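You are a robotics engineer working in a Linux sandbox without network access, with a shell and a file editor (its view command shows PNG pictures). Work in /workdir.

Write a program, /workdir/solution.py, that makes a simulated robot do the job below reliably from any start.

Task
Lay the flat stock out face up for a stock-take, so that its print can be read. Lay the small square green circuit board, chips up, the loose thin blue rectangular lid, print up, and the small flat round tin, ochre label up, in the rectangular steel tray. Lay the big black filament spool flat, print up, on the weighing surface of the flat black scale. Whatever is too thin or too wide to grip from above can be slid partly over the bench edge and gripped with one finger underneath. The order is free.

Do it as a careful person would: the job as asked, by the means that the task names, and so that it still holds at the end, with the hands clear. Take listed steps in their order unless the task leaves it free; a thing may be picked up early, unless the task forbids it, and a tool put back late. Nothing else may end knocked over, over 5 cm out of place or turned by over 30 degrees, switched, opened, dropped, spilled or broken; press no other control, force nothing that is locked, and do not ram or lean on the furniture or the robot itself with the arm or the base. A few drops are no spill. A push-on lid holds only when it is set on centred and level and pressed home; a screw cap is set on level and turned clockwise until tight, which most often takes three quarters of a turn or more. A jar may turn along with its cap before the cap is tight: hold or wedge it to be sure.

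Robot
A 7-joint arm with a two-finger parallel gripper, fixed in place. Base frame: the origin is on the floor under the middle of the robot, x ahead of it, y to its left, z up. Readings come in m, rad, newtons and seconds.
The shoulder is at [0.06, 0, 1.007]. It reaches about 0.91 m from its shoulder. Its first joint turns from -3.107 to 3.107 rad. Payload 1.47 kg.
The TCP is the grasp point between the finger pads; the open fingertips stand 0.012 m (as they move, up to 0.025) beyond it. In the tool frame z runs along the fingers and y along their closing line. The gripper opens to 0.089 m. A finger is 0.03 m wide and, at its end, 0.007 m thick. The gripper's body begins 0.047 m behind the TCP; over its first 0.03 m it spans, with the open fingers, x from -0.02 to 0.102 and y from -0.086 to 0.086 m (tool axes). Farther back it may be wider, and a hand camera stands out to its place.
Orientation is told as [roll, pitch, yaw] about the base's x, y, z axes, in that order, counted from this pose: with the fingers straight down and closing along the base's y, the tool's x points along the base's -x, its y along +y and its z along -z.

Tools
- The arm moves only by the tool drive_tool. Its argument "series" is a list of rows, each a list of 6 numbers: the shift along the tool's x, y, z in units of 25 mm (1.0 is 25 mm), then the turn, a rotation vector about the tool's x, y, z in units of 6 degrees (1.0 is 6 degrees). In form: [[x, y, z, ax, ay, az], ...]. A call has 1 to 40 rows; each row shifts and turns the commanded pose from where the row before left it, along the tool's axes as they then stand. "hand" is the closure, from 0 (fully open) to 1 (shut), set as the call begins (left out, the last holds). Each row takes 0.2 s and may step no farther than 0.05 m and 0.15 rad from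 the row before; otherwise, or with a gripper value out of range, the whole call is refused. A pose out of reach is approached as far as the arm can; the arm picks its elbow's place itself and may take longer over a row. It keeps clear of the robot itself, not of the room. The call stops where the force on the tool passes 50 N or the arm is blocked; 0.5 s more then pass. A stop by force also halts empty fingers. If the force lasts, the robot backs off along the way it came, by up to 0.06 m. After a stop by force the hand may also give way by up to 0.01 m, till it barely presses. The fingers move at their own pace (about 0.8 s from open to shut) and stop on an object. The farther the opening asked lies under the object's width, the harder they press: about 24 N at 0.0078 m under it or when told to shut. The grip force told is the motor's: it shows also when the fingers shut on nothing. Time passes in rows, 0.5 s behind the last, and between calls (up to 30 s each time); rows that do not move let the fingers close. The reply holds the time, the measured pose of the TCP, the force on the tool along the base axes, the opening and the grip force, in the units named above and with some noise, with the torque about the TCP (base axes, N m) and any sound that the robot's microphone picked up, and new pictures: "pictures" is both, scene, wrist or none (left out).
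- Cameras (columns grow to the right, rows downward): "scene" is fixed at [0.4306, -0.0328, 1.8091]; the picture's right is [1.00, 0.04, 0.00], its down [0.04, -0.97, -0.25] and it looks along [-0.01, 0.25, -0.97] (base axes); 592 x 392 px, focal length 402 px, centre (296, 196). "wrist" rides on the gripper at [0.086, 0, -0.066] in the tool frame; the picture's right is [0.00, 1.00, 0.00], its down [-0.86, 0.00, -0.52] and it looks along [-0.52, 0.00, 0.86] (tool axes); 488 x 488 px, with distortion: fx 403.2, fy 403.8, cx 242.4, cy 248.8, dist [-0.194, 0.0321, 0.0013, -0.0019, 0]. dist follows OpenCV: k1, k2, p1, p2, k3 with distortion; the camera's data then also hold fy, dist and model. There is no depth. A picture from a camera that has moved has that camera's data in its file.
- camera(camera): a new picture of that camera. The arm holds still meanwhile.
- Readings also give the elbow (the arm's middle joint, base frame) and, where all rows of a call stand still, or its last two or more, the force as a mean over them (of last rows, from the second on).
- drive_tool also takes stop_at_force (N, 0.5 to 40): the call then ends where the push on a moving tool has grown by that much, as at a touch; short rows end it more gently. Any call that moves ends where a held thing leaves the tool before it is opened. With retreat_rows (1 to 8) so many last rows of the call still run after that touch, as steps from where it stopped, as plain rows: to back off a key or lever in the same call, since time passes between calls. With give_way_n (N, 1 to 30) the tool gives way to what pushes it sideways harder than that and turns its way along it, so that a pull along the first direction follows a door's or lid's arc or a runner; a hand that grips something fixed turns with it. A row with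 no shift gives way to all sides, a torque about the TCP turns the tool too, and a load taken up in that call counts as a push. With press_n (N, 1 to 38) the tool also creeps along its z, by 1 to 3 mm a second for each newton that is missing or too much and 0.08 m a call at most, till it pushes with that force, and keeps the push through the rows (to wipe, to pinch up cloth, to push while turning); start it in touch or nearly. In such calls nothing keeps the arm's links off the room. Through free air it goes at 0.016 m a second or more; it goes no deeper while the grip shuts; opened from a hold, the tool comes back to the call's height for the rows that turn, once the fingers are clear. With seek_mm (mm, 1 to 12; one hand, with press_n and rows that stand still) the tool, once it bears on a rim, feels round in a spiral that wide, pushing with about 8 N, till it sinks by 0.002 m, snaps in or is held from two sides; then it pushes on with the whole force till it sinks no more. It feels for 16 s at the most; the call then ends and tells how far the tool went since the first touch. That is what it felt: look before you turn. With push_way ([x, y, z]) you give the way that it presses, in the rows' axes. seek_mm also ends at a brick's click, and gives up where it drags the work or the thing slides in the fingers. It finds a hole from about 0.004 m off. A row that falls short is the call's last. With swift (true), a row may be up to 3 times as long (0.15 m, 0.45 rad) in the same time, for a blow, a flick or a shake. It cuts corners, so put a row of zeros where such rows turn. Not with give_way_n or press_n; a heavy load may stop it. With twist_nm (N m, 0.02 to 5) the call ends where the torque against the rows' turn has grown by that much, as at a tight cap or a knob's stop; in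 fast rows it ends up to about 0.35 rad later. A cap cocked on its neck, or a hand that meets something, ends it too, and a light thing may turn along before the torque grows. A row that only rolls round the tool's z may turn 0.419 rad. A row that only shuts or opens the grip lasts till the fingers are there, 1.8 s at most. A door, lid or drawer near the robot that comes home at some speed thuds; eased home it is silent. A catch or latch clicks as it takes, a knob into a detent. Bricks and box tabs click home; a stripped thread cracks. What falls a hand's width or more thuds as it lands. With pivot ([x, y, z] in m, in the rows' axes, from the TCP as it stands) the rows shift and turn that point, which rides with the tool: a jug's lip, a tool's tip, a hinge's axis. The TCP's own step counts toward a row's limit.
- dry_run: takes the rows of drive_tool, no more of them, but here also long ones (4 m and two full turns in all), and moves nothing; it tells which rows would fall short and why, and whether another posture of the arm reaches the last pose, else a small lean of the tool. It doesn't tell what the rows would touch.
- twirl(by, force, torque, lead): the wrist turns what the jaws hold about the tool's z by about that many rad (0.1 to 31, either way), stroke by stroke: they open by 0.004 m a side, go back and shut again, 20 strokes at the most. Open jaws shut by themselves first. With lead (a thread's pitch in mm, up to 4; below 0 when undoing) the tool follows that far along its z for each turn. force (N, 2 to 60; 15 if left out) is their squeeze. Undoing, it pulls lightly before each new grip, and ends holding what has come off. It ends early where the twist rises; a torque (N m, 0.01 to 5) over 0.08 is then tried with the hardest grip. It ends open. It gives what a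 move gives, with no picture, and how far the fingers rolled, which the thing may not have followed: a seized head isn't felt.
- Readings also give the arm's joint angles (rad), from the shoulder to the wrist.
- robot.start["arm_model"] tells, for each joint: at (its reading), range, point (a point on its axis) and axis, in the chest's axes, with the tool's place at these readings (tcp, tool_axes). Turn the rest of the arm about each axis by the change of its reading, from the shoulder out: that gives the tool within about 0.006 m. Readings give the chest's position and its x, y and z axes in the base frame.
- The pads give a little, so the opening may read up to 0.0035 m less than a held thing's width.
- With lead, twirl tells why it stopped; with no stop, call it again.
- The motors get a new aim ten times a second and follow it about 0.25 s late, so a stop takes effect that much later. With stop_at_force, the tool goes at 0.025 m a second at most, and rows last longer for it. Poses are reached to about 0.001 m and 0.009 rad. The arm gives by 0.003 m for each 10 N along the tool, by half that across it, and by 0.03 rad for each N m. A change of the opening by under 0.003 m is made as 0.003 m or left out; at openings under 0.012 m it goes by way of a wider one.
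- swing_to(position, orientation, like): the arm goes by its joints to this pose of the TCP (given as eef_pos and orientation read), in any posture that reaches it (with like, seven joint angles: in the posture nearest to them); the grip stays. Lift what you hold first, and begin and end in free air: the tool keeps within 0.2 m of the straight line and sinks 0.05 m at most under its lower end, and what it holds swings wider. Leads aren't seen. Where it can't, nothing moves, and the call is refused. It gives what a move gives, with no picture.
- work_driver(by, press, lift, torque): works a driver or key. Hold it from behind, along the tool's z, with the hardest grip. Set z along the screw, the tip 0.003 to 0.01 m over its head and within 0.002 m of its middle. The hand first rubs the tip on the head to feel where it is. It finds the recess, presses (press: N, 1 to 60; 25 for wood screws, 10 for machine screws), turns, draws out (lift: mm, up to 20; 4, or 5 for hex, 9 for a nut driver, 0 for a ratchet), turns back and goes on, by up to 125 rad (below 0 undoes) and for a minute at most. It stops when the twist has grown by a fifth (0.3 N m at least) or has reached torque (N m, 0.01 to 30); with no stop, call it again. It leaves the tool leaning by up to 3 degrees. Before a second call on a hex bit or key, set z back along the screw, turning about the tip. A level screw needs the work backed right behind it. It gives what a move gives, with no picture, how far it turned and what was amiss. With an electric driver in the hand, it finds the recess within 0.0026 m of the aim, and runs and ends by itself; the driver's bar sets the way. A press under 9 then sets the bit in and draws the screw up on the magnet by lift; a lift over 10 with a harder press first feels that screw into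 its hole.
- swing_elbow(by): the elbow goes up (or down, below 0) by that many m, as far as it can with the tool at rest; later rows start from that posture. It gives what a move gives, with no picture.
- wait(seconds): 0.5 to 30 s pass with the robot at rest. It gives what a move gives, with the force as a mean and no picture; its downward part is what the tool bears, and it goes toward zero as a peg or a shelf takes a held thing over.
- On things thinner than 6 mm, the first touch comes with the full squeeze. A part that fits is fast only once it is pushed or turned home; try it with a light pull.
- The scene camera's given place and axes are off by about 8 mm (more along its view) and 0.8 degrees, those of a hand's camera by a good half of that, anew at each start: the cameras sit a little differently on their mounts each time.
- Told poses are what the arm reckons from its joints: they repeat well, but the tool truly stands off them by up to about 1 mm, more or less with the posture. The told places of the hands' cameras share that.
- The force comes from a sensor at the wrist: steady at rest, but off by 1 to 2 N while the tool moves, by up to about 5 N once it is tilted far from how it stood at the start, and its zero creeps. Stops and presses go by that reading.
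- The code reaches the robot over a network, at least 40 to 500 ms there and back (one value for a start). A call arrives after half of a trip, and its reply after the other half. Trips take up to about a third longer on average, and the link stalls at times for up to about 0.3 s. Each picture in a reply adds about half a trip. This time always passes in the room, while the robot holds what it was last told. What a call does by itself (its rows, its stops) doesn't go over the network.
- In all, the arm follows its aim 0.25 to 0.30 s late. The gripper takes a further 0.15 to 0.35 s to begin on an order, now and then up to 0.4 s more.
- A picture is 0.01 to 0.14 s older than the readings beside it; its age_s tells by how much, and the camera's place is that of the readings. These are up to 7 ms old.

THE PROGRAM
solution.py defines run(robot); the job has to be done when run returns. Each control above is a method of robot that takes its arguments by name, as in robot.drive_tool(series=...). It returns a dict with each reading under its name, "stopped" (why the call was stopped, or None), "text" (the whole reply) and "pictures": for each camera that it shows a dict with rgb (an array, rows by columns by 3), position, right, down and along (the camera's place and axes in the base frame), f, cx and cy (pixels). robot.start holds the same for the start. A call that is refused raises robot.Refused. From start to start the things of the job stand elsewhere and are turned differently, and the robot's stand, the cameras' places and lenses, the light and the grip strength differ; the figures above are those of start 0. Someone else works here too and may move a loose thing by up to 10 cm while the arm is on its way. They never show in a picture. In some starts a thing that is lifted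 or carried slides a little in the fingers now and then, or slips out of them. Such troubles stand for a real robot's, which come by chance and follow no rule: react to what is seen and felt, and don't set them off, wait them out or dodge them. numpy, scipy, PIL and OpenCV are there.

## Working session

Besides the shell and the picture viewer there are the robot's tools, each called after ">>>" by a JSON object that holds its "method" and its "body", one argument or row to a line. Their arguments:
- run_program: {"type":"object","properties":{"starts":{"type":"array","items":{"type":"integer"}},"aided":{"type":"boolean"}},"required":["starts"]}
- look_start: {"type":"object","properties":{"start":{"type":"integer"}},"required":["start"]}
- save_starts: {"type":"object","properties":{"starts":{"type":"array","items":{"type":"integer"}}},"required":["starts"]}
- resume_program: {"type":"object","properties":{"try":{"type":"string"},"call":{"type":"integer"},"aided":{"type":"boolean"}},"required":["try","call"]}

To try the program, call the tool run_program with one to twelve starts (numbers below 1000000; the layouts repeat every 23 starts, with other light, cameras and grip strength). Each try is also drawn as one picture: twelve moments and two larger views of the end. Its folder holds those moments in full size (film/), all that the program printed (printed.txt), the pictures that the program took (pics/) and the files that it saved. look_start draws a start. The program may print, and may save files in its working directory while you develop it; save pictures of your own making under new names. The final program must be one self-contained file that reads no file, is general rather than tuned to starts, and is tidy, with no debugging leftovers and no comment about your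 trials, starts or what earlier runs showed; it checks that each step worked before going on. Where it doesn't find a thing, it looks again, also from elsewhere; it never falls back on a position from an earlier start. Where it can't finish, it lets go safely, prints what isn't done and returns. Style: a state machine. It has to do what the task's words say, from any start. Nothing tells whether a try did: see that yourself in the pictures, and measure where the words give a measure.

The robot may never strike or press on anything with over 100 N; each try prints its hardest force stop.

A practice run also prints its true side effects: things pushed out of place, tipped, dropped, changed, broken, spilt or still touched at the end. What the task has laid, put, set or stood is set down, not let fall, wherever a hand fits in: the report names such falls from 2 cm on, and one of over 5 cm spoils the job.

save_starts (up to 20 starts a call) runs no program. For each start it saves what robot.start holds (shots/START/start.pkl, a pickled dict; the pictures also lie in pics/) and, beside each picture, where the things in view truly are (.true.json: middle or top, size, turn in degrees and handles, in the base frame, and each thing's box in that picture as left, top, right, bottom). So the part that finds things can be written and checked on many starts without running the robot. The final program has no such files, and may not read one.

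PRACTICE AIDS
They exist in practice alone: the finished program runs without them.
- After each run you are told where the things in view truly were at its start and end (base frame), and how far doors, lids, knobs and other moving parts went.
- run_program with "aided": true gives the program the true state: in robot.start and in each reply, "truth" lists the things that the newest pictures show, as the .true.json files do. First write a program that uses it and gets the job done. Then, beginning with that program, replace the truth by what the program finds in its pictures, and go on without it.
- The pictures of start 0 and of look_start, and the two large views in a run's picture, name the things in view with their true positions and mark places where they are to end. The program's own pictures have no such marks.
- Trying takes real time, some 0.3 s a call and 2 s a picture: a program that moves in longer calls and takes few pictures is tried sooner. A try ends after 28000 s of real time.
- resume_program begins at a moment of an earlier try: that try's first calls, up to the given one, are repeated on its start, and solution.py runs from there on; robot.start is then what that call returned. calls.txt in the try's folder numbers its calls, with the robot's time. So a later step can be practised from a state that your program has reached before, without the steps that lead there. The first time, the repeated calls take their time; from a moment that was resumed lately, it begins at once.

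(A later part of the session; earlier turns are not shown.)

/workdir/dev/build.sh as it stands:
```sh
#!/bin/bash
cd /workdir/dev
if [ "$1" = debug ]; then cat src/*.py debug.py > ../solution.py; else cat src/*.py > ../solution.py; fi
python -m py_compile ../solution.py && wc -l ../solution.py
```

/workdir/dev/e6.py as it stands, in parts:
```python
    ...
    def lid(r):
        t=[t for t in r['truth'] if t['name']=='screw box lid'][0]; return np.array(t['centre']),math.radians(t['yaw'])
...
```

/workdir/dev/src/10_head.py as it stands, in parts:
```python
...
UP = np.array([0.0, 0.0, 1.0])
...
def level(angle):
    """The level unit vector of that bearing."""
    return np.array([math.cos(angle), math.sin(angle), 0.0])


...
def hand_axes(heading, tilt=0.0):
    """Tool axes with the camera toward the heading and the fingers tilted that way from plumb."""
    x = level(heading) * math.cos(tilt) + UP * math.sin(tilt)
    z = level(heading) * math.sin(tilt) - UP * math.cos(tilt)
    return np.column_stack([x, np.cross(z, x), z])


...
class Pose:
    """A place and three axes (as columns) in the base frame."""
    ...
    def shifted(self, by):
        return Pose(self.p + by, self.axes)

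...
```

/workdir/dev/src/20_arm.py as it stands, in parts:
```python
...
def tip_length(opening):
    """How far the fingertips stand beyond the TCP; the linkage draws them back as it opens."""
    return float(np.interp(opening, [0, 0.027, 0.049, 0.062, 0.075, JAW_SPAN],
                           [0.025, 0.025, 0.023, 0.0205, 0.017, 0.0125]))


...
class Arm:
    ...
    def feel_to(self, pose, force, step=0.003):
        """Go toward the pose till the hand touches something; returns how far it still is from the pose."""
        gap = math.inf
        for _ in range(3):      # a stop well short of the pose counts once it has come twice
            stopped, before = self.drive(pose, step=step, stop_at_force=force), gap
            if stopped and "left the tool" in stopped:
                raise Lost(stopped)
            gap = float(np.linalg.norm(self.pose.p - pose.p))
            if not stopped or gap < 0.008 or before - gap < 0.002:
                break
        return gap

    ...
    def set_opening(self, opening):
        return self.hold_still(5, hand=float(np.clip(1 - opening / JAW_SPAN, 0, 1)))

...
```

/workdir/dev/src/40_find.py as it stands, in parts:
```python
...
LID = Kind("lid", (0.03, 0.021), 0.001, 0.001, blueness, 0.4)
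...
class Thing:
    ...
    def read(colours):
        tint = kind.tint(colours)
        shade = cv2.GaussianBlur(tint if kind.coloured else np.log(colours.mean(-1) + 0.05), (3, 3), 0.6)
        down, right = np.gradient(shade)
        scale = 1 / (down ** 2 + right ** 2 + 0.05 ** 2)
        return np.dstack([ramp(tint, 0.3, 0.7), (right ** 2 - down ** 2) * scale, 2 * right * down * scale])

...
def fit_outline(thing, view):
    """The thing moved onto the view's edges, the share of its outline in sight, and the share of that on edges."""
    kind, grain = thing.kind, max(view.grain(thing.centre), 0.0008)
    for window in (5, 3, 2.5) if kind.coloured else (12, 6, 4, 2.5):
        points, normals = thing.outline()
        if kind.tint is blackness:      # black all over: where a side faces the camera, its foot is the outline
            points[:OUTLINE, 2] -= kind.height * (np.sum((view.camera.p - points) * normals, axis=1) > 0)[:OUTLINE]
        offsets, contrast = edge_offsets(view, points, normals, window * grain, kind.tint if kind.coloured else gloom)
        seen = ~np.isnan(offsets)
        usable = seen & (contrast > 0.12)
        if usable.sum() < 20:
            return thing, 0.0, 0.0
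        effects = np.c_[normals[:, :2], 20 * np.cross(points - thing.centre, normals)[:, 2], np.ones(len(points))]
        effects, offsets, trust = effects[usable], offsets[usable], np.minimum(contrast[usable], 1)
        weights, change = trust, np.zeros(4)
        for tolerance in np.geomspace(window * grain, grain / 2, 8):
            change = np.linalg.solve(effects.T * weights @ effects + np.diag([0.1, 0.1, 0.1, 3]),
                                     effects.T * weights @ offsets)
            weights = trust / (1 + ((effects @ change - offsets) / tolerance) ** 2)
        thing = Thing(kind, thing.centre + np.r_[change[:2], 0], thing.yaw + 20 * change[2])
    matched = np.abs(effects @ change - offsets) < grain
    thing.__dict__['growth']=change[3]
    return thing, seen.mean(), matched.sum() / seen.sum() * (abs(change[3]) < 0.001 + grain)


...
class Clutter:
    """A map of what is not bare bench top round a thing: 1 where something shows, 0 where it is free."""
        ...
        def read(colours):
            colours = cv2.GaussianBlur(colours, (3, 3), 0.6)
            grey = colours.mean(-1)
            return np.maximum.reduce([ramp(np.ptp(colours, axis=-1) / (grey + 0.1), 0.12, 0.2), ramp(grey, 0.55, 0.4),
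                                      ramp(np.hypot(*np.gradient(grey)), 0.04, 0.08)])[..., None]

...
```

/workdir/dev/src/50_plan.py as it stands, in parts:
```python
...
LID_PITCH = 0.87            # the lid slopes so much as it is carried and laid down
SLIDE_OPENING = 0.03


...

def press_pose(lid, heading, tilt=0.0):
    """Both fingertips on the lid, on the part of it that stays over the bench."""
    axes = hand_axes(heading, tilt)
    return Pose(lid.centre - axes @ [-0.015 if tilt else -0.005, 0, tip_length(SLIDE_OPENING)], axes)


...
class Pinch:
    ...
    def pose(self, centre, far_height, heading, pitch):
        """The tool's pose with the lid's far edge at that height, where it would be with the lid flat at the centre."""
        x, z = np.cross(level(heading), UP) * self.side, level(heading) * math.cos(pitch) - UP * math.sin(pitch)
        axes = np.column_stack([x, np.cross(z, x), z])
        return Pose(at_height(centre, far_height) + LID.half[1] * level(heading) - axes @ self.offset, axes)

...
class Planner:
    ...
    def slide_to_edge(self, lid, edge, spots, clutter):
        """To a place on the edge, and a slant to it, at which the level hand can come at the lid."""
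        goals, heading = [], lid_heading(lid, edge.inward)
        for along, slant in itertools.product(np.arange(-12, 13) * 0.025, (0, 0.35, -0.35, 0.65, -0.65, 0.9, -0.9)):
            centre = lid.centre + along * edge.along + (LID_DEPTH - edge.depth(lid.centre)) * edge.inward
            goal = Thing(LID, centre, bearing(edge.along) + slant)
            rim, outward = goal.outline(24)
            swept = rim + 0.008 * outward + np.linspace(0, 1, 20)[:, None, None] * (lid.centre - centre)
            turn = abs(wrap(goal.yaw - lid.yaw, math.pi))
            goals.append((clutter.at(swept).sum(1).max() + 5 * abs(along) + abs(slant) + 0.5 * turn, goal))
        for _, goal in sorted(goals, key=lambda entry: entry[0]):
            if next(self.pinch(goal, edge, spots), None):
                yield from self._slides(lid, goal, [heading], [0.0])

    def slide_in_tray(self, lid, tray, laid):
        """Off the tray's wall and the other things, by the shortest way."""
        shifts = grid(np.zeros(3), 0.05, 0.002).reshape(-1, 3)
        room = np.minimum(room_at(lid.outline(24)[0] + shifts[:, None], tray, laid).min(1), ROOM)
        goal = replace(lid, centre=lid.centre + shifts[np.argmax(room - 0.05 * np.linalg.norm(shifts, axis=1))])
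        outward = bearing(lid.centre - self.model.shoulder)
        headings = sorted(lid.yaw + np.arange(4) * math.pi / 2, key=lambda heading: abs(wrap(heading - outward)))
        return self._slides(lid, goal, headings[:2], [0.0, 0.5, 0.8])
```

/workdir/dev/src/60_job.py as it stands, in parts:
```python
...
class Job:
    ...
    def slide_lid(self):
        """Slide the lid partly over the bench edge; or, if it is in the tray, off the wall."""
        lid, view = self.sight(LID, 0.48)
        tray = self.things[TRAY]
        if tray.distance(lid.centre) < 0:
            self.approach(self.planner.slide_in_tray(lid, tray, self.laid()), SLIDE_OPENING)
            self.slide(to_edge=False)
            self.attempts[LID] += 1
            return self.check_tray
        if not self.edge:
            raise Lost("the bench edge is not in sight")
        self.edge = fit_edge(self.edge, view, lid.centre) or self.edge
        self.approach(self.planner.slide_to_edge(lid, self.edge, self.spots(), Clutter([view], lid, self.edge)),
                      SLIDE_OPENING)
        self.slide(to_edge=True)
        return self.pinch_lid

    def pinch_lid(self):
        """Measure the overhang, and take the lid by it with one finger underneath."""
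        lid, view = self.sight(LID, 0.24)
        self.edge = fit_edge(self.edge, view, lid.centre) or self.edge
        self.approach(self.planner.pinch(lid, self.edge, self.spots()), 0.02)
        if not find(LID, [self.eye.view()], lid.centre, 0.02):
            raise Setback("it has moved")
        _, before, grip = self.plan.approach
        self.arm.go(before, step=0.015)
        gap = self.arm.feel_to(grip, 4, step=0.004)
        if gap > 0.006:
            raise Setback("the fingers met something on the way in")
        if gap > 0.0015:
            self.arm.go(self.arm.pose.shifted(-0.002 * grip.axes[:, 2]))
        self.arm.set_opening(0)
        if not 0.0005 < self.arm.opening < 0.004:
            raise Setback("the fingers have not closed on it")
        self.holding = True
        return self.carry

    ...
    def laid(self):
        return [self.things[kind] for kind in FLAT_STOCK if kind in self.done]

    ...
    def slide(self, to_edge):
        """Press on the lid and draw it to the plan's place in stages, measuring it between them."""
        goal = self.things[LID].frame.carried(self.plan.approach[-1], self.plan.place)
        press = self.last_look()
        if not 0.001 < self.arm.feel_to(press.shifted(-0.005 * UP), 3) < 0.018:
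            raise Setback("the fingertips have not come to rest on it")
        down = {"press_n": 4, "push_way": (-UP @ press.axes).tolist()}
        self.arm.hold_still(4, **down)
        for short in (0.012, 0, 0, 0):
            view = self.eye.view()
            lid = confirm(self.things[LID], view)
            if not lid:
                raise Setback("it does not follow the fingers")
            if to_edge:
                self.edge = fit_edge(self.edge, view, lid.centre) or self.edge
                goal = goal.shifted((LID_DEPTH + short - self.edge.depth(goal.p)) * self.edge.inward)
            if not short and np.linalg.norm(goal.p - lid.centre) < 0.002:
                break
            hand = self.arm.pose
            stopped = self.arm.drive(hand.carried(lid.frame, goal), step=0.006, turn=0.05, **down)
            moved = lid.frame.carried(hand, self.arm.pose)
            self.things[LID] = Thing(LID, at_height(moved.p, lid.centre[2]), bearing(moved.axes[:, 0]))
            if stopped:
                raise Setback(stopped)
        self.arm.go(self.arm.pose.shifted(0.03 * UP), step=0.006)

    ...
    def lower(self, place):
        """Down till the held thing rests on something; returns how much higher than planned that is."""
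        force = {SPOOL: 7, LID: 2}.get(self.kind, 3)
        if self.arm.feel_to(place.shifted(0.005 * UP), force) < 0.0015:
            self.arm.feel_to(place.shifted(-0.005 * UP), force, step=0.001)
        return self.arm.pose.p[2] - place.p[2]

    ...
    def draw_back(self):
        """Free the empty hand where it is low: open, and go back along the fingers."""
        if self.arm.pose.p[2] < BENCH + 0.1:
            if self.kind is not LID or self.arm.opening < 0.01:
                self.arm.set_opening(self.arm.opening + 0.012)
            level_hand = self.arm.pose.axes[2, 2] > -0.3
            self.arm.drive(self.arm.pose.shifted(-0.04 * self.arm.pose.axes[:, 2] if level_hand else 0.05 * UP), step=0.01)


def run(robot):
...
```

```bash
cd /workdir/dev; python - <<'EOF'
s=open('src/50_plan.py').read()
s=s.replace("SLIDE_OPENING = 0.03\n","")
s=s.replace('''def press_pose(lid, heading, tilt=0.0):
    """Both fingertips on the lid, on the part of it that stays over the bench."""
    axes = hand_axes(heading, tilt)
    return Pose(lid.centre - axes @ [-0.015 if tilt else -0.005, 0, tip_length(SLIDE_OPENING)], axes)
''','''def press_pose(lid, heading, tilt):
    """The lower edge of the shut fingertips on the lid, on the part of it that stays over the bench."""
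    axes = hand_axes(heading, tilt)
    return Pose(lid.centre + 0.004 * level(heading) - axes @ [-0.015, 0, tip_length(0)], axes)
''')
s=s.replace("[heading], [0.0])","[heading], [0.2, 0.08])").replace("[0.0, 0.5, 0.8]","[0.2, 0.5, 0.8]")
open('src/50_plan.py','w').write(s)
s=open('src/60_job.py').read()
s=s.replace("self.laid()), SLIDE_OPENING)","self.laid()), 0)").replace('''Clutter([view], lid, self.edge)),
                      SLIDE_OPENING)''','''Clutter([view], lid, self.edge)), 0)''')
s=s.replace('"press_n": 4','"press_n": 6').replace("step=0.006, turn=0.05, **down","step=0.005, turn=0.04, **down")
s=s.replace("if not 0.001 < self.arm.feel_to(press.shifted(-0.005 * UP), 3) < 0.018:","if not 0 < self.arm.feel_to(press.shifted(-0.005 * UP), 3, step=0.002) < 0.018:")
s=s.replace("if self.arm.feel_to(place.shifted(0.005 * UP), force) < 0.0015:","if not self.arm.feel_to(place.shifted(0.005 * UP), force):")
s=s.replace("        if gap > 0.0015:\n","        if gap:\n")
s=s.replace('''            if self.kind is not LID or self.arm.opening < 0.01:
                self.arm.set_opening(self.arm.opening + 0.012)
            level_hand = self.arm.pose.axes[2, 2] > -0.3
''','''            level_hand = self.arm.pose.axes[2, 2] > -0.3
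            if level_hand or self.kind is not LID:
                self.arm.set_opening(self.arm.opening + 0.012)
''')
open('src/60_job.py','w').write(s)
s=open('src/20_arm.py').read()
s=s.replace('''returns how far it still is from the pose."""''','''returns by how much that stops it short, or 0."""''')
s=s.replace('''            if not stopped or gap < 0.008 or before - gap < 0.002:
                break
        return gap''','''            if not stopped or gap < 0.008 or before - gap < 0.002:
                break
        return gap if stopped or gap > 0.005 else 0.0''')
open('src/20_arm.py','w').write(s)
s=open('src/40_find.py').read()
s=s.replace("matched.sum() / seen.sum() * (abs(change[3]) < 0.001 + grain)","matched.sum() / seen.sum() * max(0, 1 - (change[3] / (0.002 + 1.5 * grain)) ** 2)")
s=s.replace("    thing.__dict__['growth']=change[3]\n","")
open('src/40_find.py','w').write(s)
EOF
./build.sh debug
```

```text
1402 ../solution.py
```

>>> {"method": "run_program", "body": {
  "starts": [2,17,13,6],
  "aided": true
}}

```text
start 2: the program ran to its end; ended at 564 s after 265 calls; force stops 0; side effects: none; picture: runs/018_start2/film.png
truly, at the start (base frame, m): power board middle [0.753, -0.11, 0.765], turned 59.0 degrees; steel charging tray middle [0.39, -0.14, 0.767], turned -90.0 degrees; screw box lid middle [0.39, 0.06, 0.761], turned -90.0 degrees; flux tin middle [0.728, 0.02, 0.767], turned -53.0 degrees; black filament spool middle [0.415, 0.249, 0.79], turned 154.0 degrees; kitchen scale pan top [0.468, 0.535, 0.778], turned -90.0 degrees; checker load key middle [0.627, -0.215, 0.783], slid to -0.0 (shut 0.0, open 0.002); battery checker middle [0.635, -0.18, 0.774], turned -90.0 degrees; radio throttle stick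 middle [0.69, -0.32, 0.821], turned to -25.0 degrees (shut -25.0, open 25.0); radio power key middle [0.698, -0.365, 0.801], slid to -0.0 (shut 0.0, open 0.002); radio roll stick middle [0.702, -0.41, 0.823], turned to -0.0 degrees (shut -25.0, open 25.0); radio transmitter middle [0.737, -0.365, 0.78], turned -90.0 degrees; radio arm key middle [0.753, -0.305, 0.801], slid to -0.0 (shut 0.0, open 0.002); white propeller middle [0.595, 0.0, 0.769], turned -90.0 degrees; long cable small plug middle [0.6, -0.511, 0.763], turned 0.0 degrees; short cable small plug middle [0.64, -0.541, 0.763], turned 0.0 degrees
truly, at the end (base frame, m): power board middle [0.385, -0.09, 0.769], turned 30.0 degrees; steel charging tray middle [0.39, -0.14, 0.767], turned -90.0 degrees; screw box lid middle [0.317, 0.284, 0.761], turned -110.0 degrees; flux tin middle [0.416, -0.183, 0.771], turned -58.0 degrees; black filament spool middle [0.471, 0.538, 0.808], turned 155.0 degrees; kitchen scale pan top [0.468, 0.535, 0.778], turned -90.0 degrees; white propeller middle [0.595, 0.0, 0.769], turned -90.0 degrees; checker load key middle [0.627, -0.215, 0.783], slid to -0.0 (shut 0.0, open 0.002); battery checker middle [0.635, -0.18, 0.774], turned -90.0 degrees; radio throttle stick middle [0.69, -0.32, 0.821], turned to -25.0 degrees (shut -25.0, open 25.0)
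truly, parts that move: checker load key slides from 0 (shut) to 2 (open) mm: -0 at the start, -0 to -0 on the way, -0 at the end; radio throttle stick turns from -25 (shut) to 25 (open) degrees: -25 at the start, -25 to -25 on the way, -25 at the end; radio power key slides from 0 (shut) to 2 (open) mm: -0 at the start, -0 to -0 on the way, -0 at the end; radio roll stick turns from -25 (shut) to 25 (open) degrees: -0 at the start, -0 to -0 on the way, -0 at the end; radio arm key slides from 0 (shut) to 2 (open) mm: -0 at the start, -0 to -0 on the way, -0 at the end; kitchen scale tare button slides from 0 (shut) to 2 (open) mm: -0 at the start, -0 to -0 on the way, -0 at the end; flux remover button slides from 0 (shut) to 3 (open) mm: -0 at the start, -0 to -0 on the way, -0 at the end; charger start key slides from 0 (shut) to 2 (open) mm: -0 at the start, -0 to -0 on the way, -0 at the end
lid, slide_lid: it does not follow the fingers
lid, pinch_lid: it found no way there; nothing moved
lid, pinch_lid: it found no way there; nothing moved
tin, grip: the fingers have not closed on its sides
lid, pinch_lid: it found no way there; nothing moved
lid, pinch_lid: it found no way there; nothing moved
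lid, pinch_lid: it found no way there; nothing moved
spool, check_scale: the scale is not in sight
done: the spool face up in its place, the scale
NOT DONE: the lid face up in its place, the tray
done: the board face up in its place, the tray
done: the tin face up in its place, the tray

start 17: the program ran to its end; ended at 375 s after 184 calls; force stops 0; side effects: none; picture: runs/018_start17/film.png
truly, at the start (base frame, m): power board middle [0.609, 0.384, 0.765], turned -76.0 degrees; steel charging tray middle [0.582, 0.056, 0.767], turned -83.0 degrees; screw box lid middle [0.304, 0.247, 0.761], turned -45.0 degrees; flux tin middle [0.354, 0.453, 0.767], turned -63.0 degrees; black filament spool middle [0.148, 0.47, 0.79], turned -42.0 degrees; kitchen scale pan top [0.023, 0.639, 0.778], turned -45.0 degrees; paint brush middle [0.392, 0.52, 0.768], turned -45.0 degrees; white propeller middle [0.491, 0.35, 0.769], turned -45.0 degrees; thrust stand arm key middle [0.561, 0.587, 0.797], slid to -0.0 (shut 0.0, open 0.002); thrust stand throttle dial middle [0.607, 0.55, 0.805], turned to 0.0 degrees (shut 0.0, open 180.0); sponge middle [0.262, 0.658, 0.776]; battery checker middle [0.647, 0.251, 0.774], turned -45.0 degrees
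truly, at the end (base frame, m): power board middle [0.626, 0.051, 0.769], turned -172.0 degrees; steel charging tray middle [0.61, 0.005, 0.767], turned -82.0 degrees; screw box lid middle [0.647, -0.041, 0.765], turned -82.0 degrees; flux tin middle [0.593, -0.042, 0.771], turned -123.0 degrees; black filament spool middle [0.025, 0.641, 0.808], turned -43.0 degrees; kitchen scale pan top [0.023, 0.639, 0.778], turned -45.0 degrees; flux remover button middle [0.078, 0.792, 0.893], slid to -0.0 (shut 0.0, open 0.003); kitchen scale tare button middle [-0.011, 0.526, 0.779], slid to -0.0 (shut 0.0, open 0.002); kitchen scale middle [0.011, 0.626, 0.769], turned -45.0 degrees; flux remover can middle [0.078, 0.792, 0.822], turned -45.0 degrees; sponge middle [0.262, 0.658, 0.776]; wire offcut middle [0.234, 0.784, 0.761], turned 30.0 degrees; wire offcut middle [0.318, 0.692, 0.761], turned -25.0 degrees
truly, parts that move: thrust stand arm key slides from 0 (shut) to 2 (open) mm: -0 at the start, -0 to -0 on the way, -0 at the end; thrust stand throttle dial turns from 0 (shut) to 180 (open) degrees: 0 at the start, 0 to 0 on the way, 0 at the end; checker load key slides from 0 (shut) to 2 (open) mm: -0 at the start, -0 to -0 on the way, -0 at the end; kitchen scale tare button slides from 0 (shut) to 2 (open) mm: -0 at the start, -0 to -0 on the way, -0 at the end; flux remover button slides from 0 (shut) to 3 (open) mm: -0 at the start, -0 to -0 on the way, -0 at the end; radio throttle stick turns from -25 (shut) to 25 (open) degrees: -25 at the start, -25 to -25 on the way, -25 at the end; radio roll stick turns from -25 (shut) to 25 (open) degrees: -0 at the start, -0 to -0 on the way, -0 at the end; charger mode dial turns from 0 (shut) to 180 (open) degrees: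 0 at the start, 0 to 0 on the way, 0 at the end
lid, slide_lid: it does not follow the fingers
lid, lay: it touches down too high
done: the spool face up in its place, the scale
done: the lid face up in its place, the tray
done: the board face up in its place, the tray
done: the tin face up in its place, the tray

start 13: the program ran to its end; ended at 280 s after 139 calls; force stops 0; side effects: none; picture: runs/018_start13/film.png
truly, at the start (base frame, m): power board middle [0.817, 0.072, 0.765], turned 140.0 degrees; steel charging tray middle [0.866, -0.067, 0.767], turned -143.0 degrees; screw box lid middle [0.587, 0.106, 0.761], turned -45.0 degrees; flux tin middle [0.698, 0.19, 0.767], turned -60.0 degrees; black filament spool middle [0.444, 0.314, 0.79], turned -125.0 degrees; kitchen scale pan top [0.306, 0.497, 0.778], turned -45.0 degrees; kitchen scale tare button middle [0.271, 0.385, 0.779], slid to -0.0 (shut 0.0, open 0.002)
truly, at the end (base frame, m): power board middle [0.824, -0.092, 0.769], turned 97.0 degrees; steel charging tray middle [0.866, -0.067, 0.767], turned -143.0 degrees; screw box lid middle [0.919, -0.035, 0.765], turned -68.0 degrees; flux tin middle [0.877, -0.07, 0.771], turned -82.0 degrees; black filament spool middle [0.307, 0.501, 0.808], turned -124.0 degrees; kitchen scale pan top [0.306, 0.497, 0.778], turned -45.0 degrees; flux remover button middle [0.36, 0.651, 0.893], slid to -0.0 (shut 0.0, open 0.003); kitchen scale tare button middle [0.271, 0.385, 0.779], slid to -0.0 (shut 0.0, open 0.002); kitchen scale middle [0.293, 0.484, 0.769], turned -45.0 degrees; flux remover can middle [0.36, 0.651, 0.822], turned -45.0 degrees; sponge middle [0.544, 0.516, 0.776]; wire offcut middle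 [0.516, 0.643, 0.761], turned 30.0 degrees
truly, parts that move: kitchen scale tare button slides from 0 (shut) to 2 (open) mm: -0 at the start, -0 to -0 on the way, -0 at the end; flux remover button slides from 0 (shut) to 3 (open) mm: -0 at the start, -0 to -0 on the way, -0 at the end; thrust stand arm key slides from 0 (shut) to 2 (open) mm: -0 at the start, -0 to -0 on the way, -0 at the end; checker load key slides from 0 (shut) to 2 (open) mm: -0 at the start, -0 to -0 on the way, -0 at the end; radio throttle stick turns from -25 (shut) to 25 (open) degrees: -25 at the start, -25 to -25 on the way, -25 at the end; radio power key slides from 0 (shut) to 2 (open) mm: -0 at the start, -0 to -0 on the way, -0 at the end; radio roll stick turns from -25 (shut) to 25 (open) degrees: -0 at the start, -0 to -0 on the way, -0 at the end; radio arm key slides from 0 (shut) to 2 (open) mm: -0 at the start, -0 to -0 on the way, -0 at the end
board, grip: it has moved
done: the spool face up in its place, the scale
done: the lid face up in its place, the tray
done: the board face up in its place, the tray
done: the tin face up in its place, the tray

start 6: the program ran to its end; ended at 270 s after 126 calls; force stops 0; side effects: none; picture: runs/018_start6/film.png
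truly, at the start (base frame, m): power board middle [0.767, 0.1, 0.765], turned 67.0 degrees; steel charging tray middle [0.829, -0.077, 0.767], turned -138.0 degrees; screw box lid middle [0.516, 0.177, 0.761], turned -45.0 degrees; flux tin middle [0.59, 0.237, 0.767], turned 171.0 degrees; black filament spool middle [0.374, 0.377, 0.79], turned -160.0 degrees; kitchen scale pan top [0.235, 0.568, 0.778], turned -45.0 degrees; white propeller middle [0.704, 0.279, 0.769], turned -45.0 degrees; paint brush middle [0.605, 0.449, 0.768], turned -45.0 degrees; sponge middle [0.474, 0.587, 0.776]; kitchen scale tare button middle [0.201, 0.455, 0.779], slid to -0.0 (shut 0.0, open 0.002)
truly, at the end (base frame, m): power board middle [0.783, -0.106, 0.769], turned 132.0 degrees; steel charging tray middle [0.83, -0.077, 0.767], turned -138.0 degrees; screw box lid middle [0.881, -0.048, 0.765], turned -79.0 degrees; flux tin middle [0.834, -0.072, 0.771], turned 137.0 degrees; black filament spool middle [0.238, 0.574, 0.808], turned -160.0 degrees; kitchen scale pan top [0.235, 0.568, 0.778], turned -45.0 degrees; flux remover button middle [0.29, 0.721, 0.893], slid to -0.0 (shut 0.0, open 0.003); kitchen scale tare button middle [0.201, 0.455, 0.779], slid to -0.0 (shut 0.0, open 0.002); kitchen scale middle [0.223, 0.555, 0.769], turned -45.0 degrees; flux remover can middle [0.29, 0.721, 0.822], turned -45.0 degrees; sponge middle [0.474, 0.587, 0.776]; wire offcut middle [0.446, 0.714, 0.761], turned 30.0 degrees
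truly, parts that move: kitchen scale tare button slides from 0 (shut) to 2 (open) mm: -0 at the start, -0 to -0 on the way, -0 at the end; flux remover button slides from 0 (shut) to 3 (open) mm: -0 at the start, -0 to -0 on the way, -0 at the end; checker load key slides from 0 (shut) to 2 (open) mm: -0 at the start, -0 to -0 on the way, -0 at the end; thrust stand throttle dial turns from 0 (shut) to 180 (open) degrees: 0 at the start, 0 to 0 on the way, 0 at the end; thrust stand arm key slides from 0 (shut) to 2 (open) mm: -0 at the start, -0 to -0 on the way, -0 at the end; radio throttle stick turns from -25 (shut) to 25 (open) degrees: -25 at the start, -25 to -25 on the way, -25 at the end; radio power key slides from 0 (shut) to 2 (open) mm: -0 at the start, -0 to -0 on the way, -0 at the end; radio roll stick turns from -25 (shut) to 25 (open) degrees: -0 at the start, -0 to -0 on the way, -0 at the end
done: the spool face up in its place, the scale
done: the lid face up in its place, the tray
done: the board face up in its place, the tray
done: the tin face up in its place, the tray
```

```bash
cd /workdir; ls runs | tail -4
```

```text
018_start13
018_start17
018_start2
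018_start6
```

```bash
cd /workdir; cat > dev/lg.sh <<'EOF'
#!/bin/bash
# lg.sh run from to : log lines between two call numbers
awk -v a=$2 -v b=$3 '{ if ($1 ~ /^[0-9]+$/) n=$1; if (n>=a && n<=b) print }' /workdir/runs/$1/log.txt | sed -e "s/'push_way': \[[^]]*\]//; s/stopped in row/STOP/; s/: the force on the tool.*by as m[a-z ]*/ touch /; s/'stop_at_force'/saf/; s/, /,/g" | cut -c1-170
EOF
chmod +x dev/lg.sh; grep -n -E "^==|SETBACK" runs/018_start17/log.txt | sed -n 1,24p | tr '\n' ' '; echo; dev/lg.sh 018_start17 44 125 | grep -v -E "swing|dry_run None"
```

```text
1:== survey spool 24:== check_scale spool 29:== take_spool spool 37:== grip spool 44:== carry spool 48:== lay spool 53:== check_scale spool 59:== check_tray lid 63:== slide_lid lid 84:   SETBACK it does not follow the fingers 85:== recover lid 88:== check_tray lid 92:== slide_lid lid 118:== pinch_lid lid 135:== carry lid 139:== lay lid 141:   SETBACK it touches down too high 142:== recover lid 150:== check_tray lid 154:== slide_lid lid 180:== pinch_lid lid 197:== carry lid 201:== lay lid 207:== check_tray lid 
45 drive 6 {} t105 p[0.3139,0.2568,0.8291] w0.0 F[0.1,0.0,0.0]  ([0.304,0.247,0.761],-45.0,0)
47 camera view 15
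   confirm lid True [-0.0,-0.9] shift 0.5 seen 0.54 m 1.00
48 drive 1 {} t106 p[0.3138,0.2556,0.8289] w0.0 F[0.0,-0.2,0.1]  ([0.304,0.247,0.761],-45.0,0)
49 drive 23 {saf: 3} t112 p[0.313,0.256,0.7882] w0.0 F[-0.2,0.2,0.4] STOP 23 touch ([0.304,0.248,0.761],-45.0,0)
50 drive 4 {'press_n': 6,} t113 p[0.3134,0.2565,0.7879] w0.0 F[-1.7,-1.9,6.2]  ([0.305,0.248,0.761],-45.0,0)
51 camera view 16
   confirm lid True [-0.3,-1.3] shift 1.0 seen 0.27 m 1.00
   edge None
52 drive 40 {'press_n': 6,} t122 p[0.4161,0.087,0.7879] w0.0 F[-1.3,1.8,6.8]  ([0.408,0.085,0.761],-45.0,0)
53 drive 12 {'press_n': 6,} t125 p[0.4471,0.0362,0.7881] w0.0 F[-1.4,2.0,6.6]  ([0.439,0.036,0.761],-45.0,0)
54 camera view 17
   confirm lid False [-0.5,-9.5] shift 0.0 seen 0.00 m 0.00
   SETBACK it does not follow the fingers
== recover lid
55 drive 6 {} t127 p[0.4463,0.0349,0.8361] w0.0 F[0.4,-0.1,0.1]  ([0.439,0.036,0.761],-45.0,0)
56 drive 4 {} t129 p[0.4462,0.0342,0.9794] w0.0 F[0.8,0.0,0.4]  ([0.439,0.036,0.761],-45.0,0)
== check_tray lid
58 camera view 18
   find tray [-0.4,-0.9] z0.774 sc 0.71 seen 0.82 m 0.70
== slide_lid lid
60 camera view 19
   find lid [0.2,-1.5] z0.761 sc 0.94 seen 0.99 m 0.98
   edge 0.3088 45.25 lid 0.0262
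61 drive 5 {'hand': 1.0} t138 p[0.3994,0.0238,1.1399] w0.0 F[-0.1,-1.0,-0.1]  ([0.439,0.036,0.761],-45.0,0)
63 drive 6 {} t142 p[0.4489,0.0442,0.829] w0.0 F[0.1,-0.5,0.4]  ([0.439,0.036,0.761],-45.0,0)
65 camera view 20
   confirm lid True [-0.0,-1.8] shift 0.4 seen 0.56 m 1.00
66 drive 1 {} t143 p[0.4487,0.0446,0.8286] w0.0 F[-0.2,-0.3,0.2]  ([0.439,0.036,0.761],-45.0,0)
67 drive 23 {saf: 3} t149 p[0.4489,0.0442,0.7883] w0.0 F[0.1,0.0,0.3] STOP 23 touch ([0.439,0.036,0.761],-45.0,0)
68 drive 4 {'press_n': 6,} t150 p[0.4494,0.0441,0.7879] w0.0 F[-1.7,0.0,6.7]  ([0.44,0.036,0.761],-45.0,0)
69 camera view 21
   confirm lid True [-0.5,-2.0] shift 0.6 seen 0.25 m 1.00
   edge None
70 drive 2 {'press_n': 6,} t152 p[0.4454,0.0404,0.7882] w0.0 F[1.1,1.0,5.3]  ([0.436,0.032,0.761],-45.0,0)
71 camera view 22
   confirm lid True [0.2,-1.7] shift 0.5 seen 0.26 m 1.00
   edge None
72 drive 3 {'press_n': 6,} t153 p[0.436,0.0309,0.7879] w0.0 F[1.1,1.0,6.6]  ([0.427,0.023,0.761],-45.0,0)
73 camera view 23
   confirm lid True [0.1,-1.5] shift 0.8 seen 0.27 m 1.00
   edge 0.3089 45.06 lid 0.0083
74 drive 6 {} t155 p[0.4326,0.0303,0.8149] w0.0 F[0.1,-0.1,0.4]  ([0.427,0.022,0.761],-45.0,0)
== pinch_lid lid
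75 drive 5 {} t157 p[0.4327,0.0296,0.9801] w0.0 F[0.3,-0.5,0.5]  ([0.427,0.022,0.761],-45.0,0)
77 drive 3 {} t164 p[0.3875,0.0181,0.9001] w0.0 F[0.1,-0.9,0.5]  ([0.427,0.022,0.761],-45.0,0)
78 camera view 24
   find lid [-1.5,-1.3] z0.761 sc 0.94 seen 0.76 m 1.00
   edge 0.3083 45.10 lid 0.0072
79 drive 5 {'hand': 0.775} t169 p[0.3872,0.0193,0.9001] w0.02 F[-0.1,-0.7,0.2]  ([0.427,0.022,0.761],-45.0,0)
80 drive 2 {} t170 p[0.3878,0.0189,0.9807] w0.02 F[0.2,-0.6,0.5]  ([0.427,0.022,0.761],-45.0,0)
82 drive 6 {} t178 p[0.3762,-0.0301,0.8207] w0.02 F[0.6,-1.1,-0.3]  ([0.427,0.022,0.761],-45.0,0)
84 camera view 25
   find lid [-2.5,-3.6] z0.761 sc 0.92 seen 1.00 m 0.97
85 drive 4 {} t180 p[0.3761,-0.0292,0.7618] w0.02 F[0.7,-1.2,-0.3]  ([0.427,0.022,0.761],-45.0,0)
86 drive 9 {saf: 4} t183 p[0.3999,-0.0047,0.7618] w0.02 F[0.2,-1.2,-0.3]  ([0.427,0.022,0.761],-45.0,0)
87 drive 5 {'hand': 1.0} t185 p[0.3998,-0.005,0.7617] w0.0011 F[0.5,-1.1,-0.2]  ([0.426,0.022,0.762],-45.0,0)
== carry lid
88 drive 25 {} t191 p[0.5874,0.1063,0.8398] w0.0011 F[-0.3,-0.3,0.1]  ([0.612,0.11,0.81],-83.0,50)
89 camera view 26
   has_moved tray False [-27.4,50.1] shift 0.0 seen 0.00 m 0.00
== lay lid
90 drive 10 {saf: 2} t193 p[0.5881,0.105,0.8193] w0.0011 F[-0.3,-1.0,0.2] STOP 9 touch ([0.613,0.109,0.79],-83.0,49)
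   SETBACK it touches down too high
== recover lid
91 drive 13 {} t197 p[0.4493,0.0446,0.8386] w0.0011 F[0.4,-1.0,0.2]  ([0.467,0.063,0.81],-44.0,50)
92 drive 11 {saf: 2} t200 p[0.4501,0.0448,0.8088] w0.0011 F[0.1,-0.5,0.2]  ([0.467,0.063,0.78],-45.0,50)
93 drive 11 {saf: 2} t201 p[0.4499,0.045,0.8056] w0.0011 F[0.2,-0.8,0.1] STOP 6 touch ([0.467,0.063,0.776],-45.0,50)
94 drive 5 {'hand': 0.853} t204 p[0.4499,0.045,0.8057] w0.0128 F[0.1,-0.8,0.2]  ([0.466,0.062,0.774],-45.0,42)
95 drive 6 {} t205 p[0.439,0.0332,0.8021] w0.0128 F[0.4,-0.7,-0.1]  ([0.465,0.06,0.761],-45.0,0)
96 drive 5 {} t207 p[0.4196,0.0156,0.8328] w0.0128 F[0.0,-0.7,-0.1]  ([0.465,0.06,0.761],-45.0,0)
97 drive 4 {} t209 p[0.4192,0.0149,0.9806] w0.0128 F[-0.4,-0.7,0.2]  ([0.465,0.06,0.761],-45.0,0)
== check_tray lid
99 camera view 27
   find tray [-0.5,-0.6] z0.774 sc 0.77 seen 0.86 m 0.99
== slide_lid lid
101 camera view 28
   find lid [-0.1,-0.8] z0.761 sc 0.94 seen 1.00 m 0.97
   edge 0.3094 45.08 lid 0.0612
102 drive 5 {'hand': 1.0} t219 p[0.3863,0.0183,1.1397] w0.0 F[-0.1,-0.7,0.2]  ([0.465,0.06,0.761],-45.0,0)
104 drive 6 {} t222 p[0.4753,0.069,0.8283] w0.0 F[0.7,-0.3,0.0]  ([0.465,0.06,0.761],-45.0,0)
106 camera view 29
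   confirm lid True [-0.8,-1.2] shift 0.8 seen 0.53 m 1.00
107 drive 1 {} t224 p[0.4741,0.0685,0.8289] w0.0 F[0.0,-0.4,0.5]  ([0.465,0.06,0.761],-45.0,0)
108 drive 23 {saf: 3} t229 p[0.474,0.0687,0.7884] w0.0 F[0.1,-0.5,0.7] STOP 23 touch ([0.465,0.06,0.761],-45.0,0)
109 drive 4 {'press_n': 6,} t230 p[0.4743,0.0686,0.788] w0.0 F[-1.9,0.1,6.3]  ([0.465,0.06,0.761],-45.0,0)
110 camera view 30
   confirm lid True [-0.3,-1.1] shift 0.5 seen 0.26 m 1.00
   edge None
111 drive 9 {'press_n': 6,} t233 p[0.4462,0.0385,0.788] w0.0 F[1.1,1.3,5.7]  ([0.438,0.031,0.761],-45.0,0)
112 camera view 31
   confirm lid True [0.5,-1.2] shift 1.9 seen 0.29 m 1.00
   edge 0.3090 45.06 lid 0.0221
113 drive 4 {'press_n': 6,} t235 p[0.4351,0.0292,0.7881] w0.0 F[1.4,1.4,7.2]  ([0.428,0.022,0.761],-45.0,0)
114 camera view 32
   confirm lid True [0.0,-1.5] shift 0.6 seen 0.30 m 1.00
   edge 0.3090 45.06 lid 0.0081
115 drive 6 {} t237 p[0.4322,0.0283,0.8148] w0.0 F[0.2,-0.1,0.3]  ([0.427,0.021,0.761],-45.0,0)
== pinch_lid lid
116 drive 5 {} t239 p[0.4329,0.0278,0.9796] w0.0 F[0.0,-0.4,-0.1]  ([0.427,0.021,0.761],-45.0,0)
118 drive 3 {} t245 p[0.3876,0.0178,0.8996] w0.0 F[-0.2,-1.1,0.0]  ([0.427,0.021,0.761],-45.0,0)
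119 camera view 33
   find lid [-1.3,-1.1] z0.761 sc 0.94 seen 0.76 m 1.00
   edge 0.3081 45.08 lid 0.0070
120 drive 5 {'hand': 0.775} t250 p[0.3877,0.0179,0.9] w0.02 F[-0.2,-0.9,0.0]  ([0.427,0.021,0.761],-45.0,0)
121 drive 2 {} t251 p[0.3879,0.0173,0.9807] w0.02 F[0.0,-1.2,0.2]  ([0.427,0.021,0.761],-45.0,0)
123 drive 6 {} t260 p[0.3764,-0.0301,0.8212] w0.02 F[0.6,-1.3,-0.4]  ([0.427,0.021,0.761],-45.0,0)
125 camera view 34
   find lid [-1.5,-3.3] z0.761 sc 0.92 seen 1.00 m 0.97
```

```bash
cd /workdir && ls && ls dev dev/src runs | head -120 && wc -l dev/src/*
```

```text
__pycache__
dev
pics
runs
shots
solution.py
start0
dev:
build.sh
collect.py
data.py
debug.py
e1.py
e2.py
e3.py
e4.py
e5.py
e6.py
lg.sh
lib0.py
m1.png
m2.png
mont.py
mp.py
o1.py
o1.txt
o2.py
o2.txt
src
t1.py
t10.py
t2.py
t3.py
t4.py
t5.py
t6.py
t7.py
t8.py
t9.py

dev/src:
10_head.py
20_arm.py
30_view.py
40_find.py
50_plan.py
60_job.py

runs:
003_start0
004_start0
005_start0
006_start0
007_start0
008_start0
009_start0
010_start13
010_start17
011_start0
011_start14
011_start16
011_start2
011_start20
011_start5
011_start8
012_start0
013_start0
014_start0
015_start0
016_start0
017_start0
018_start13
018_start17
018_start2
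018_start6
  106 dev/src/10_head.py
  203 dev/src/20_arm.py
  166 dev/src/30_view.py
  309 dev/src/40_find.py
  254 dev/src/50_plan.py
  306 dev/src/60_job.py
 1344 total
```

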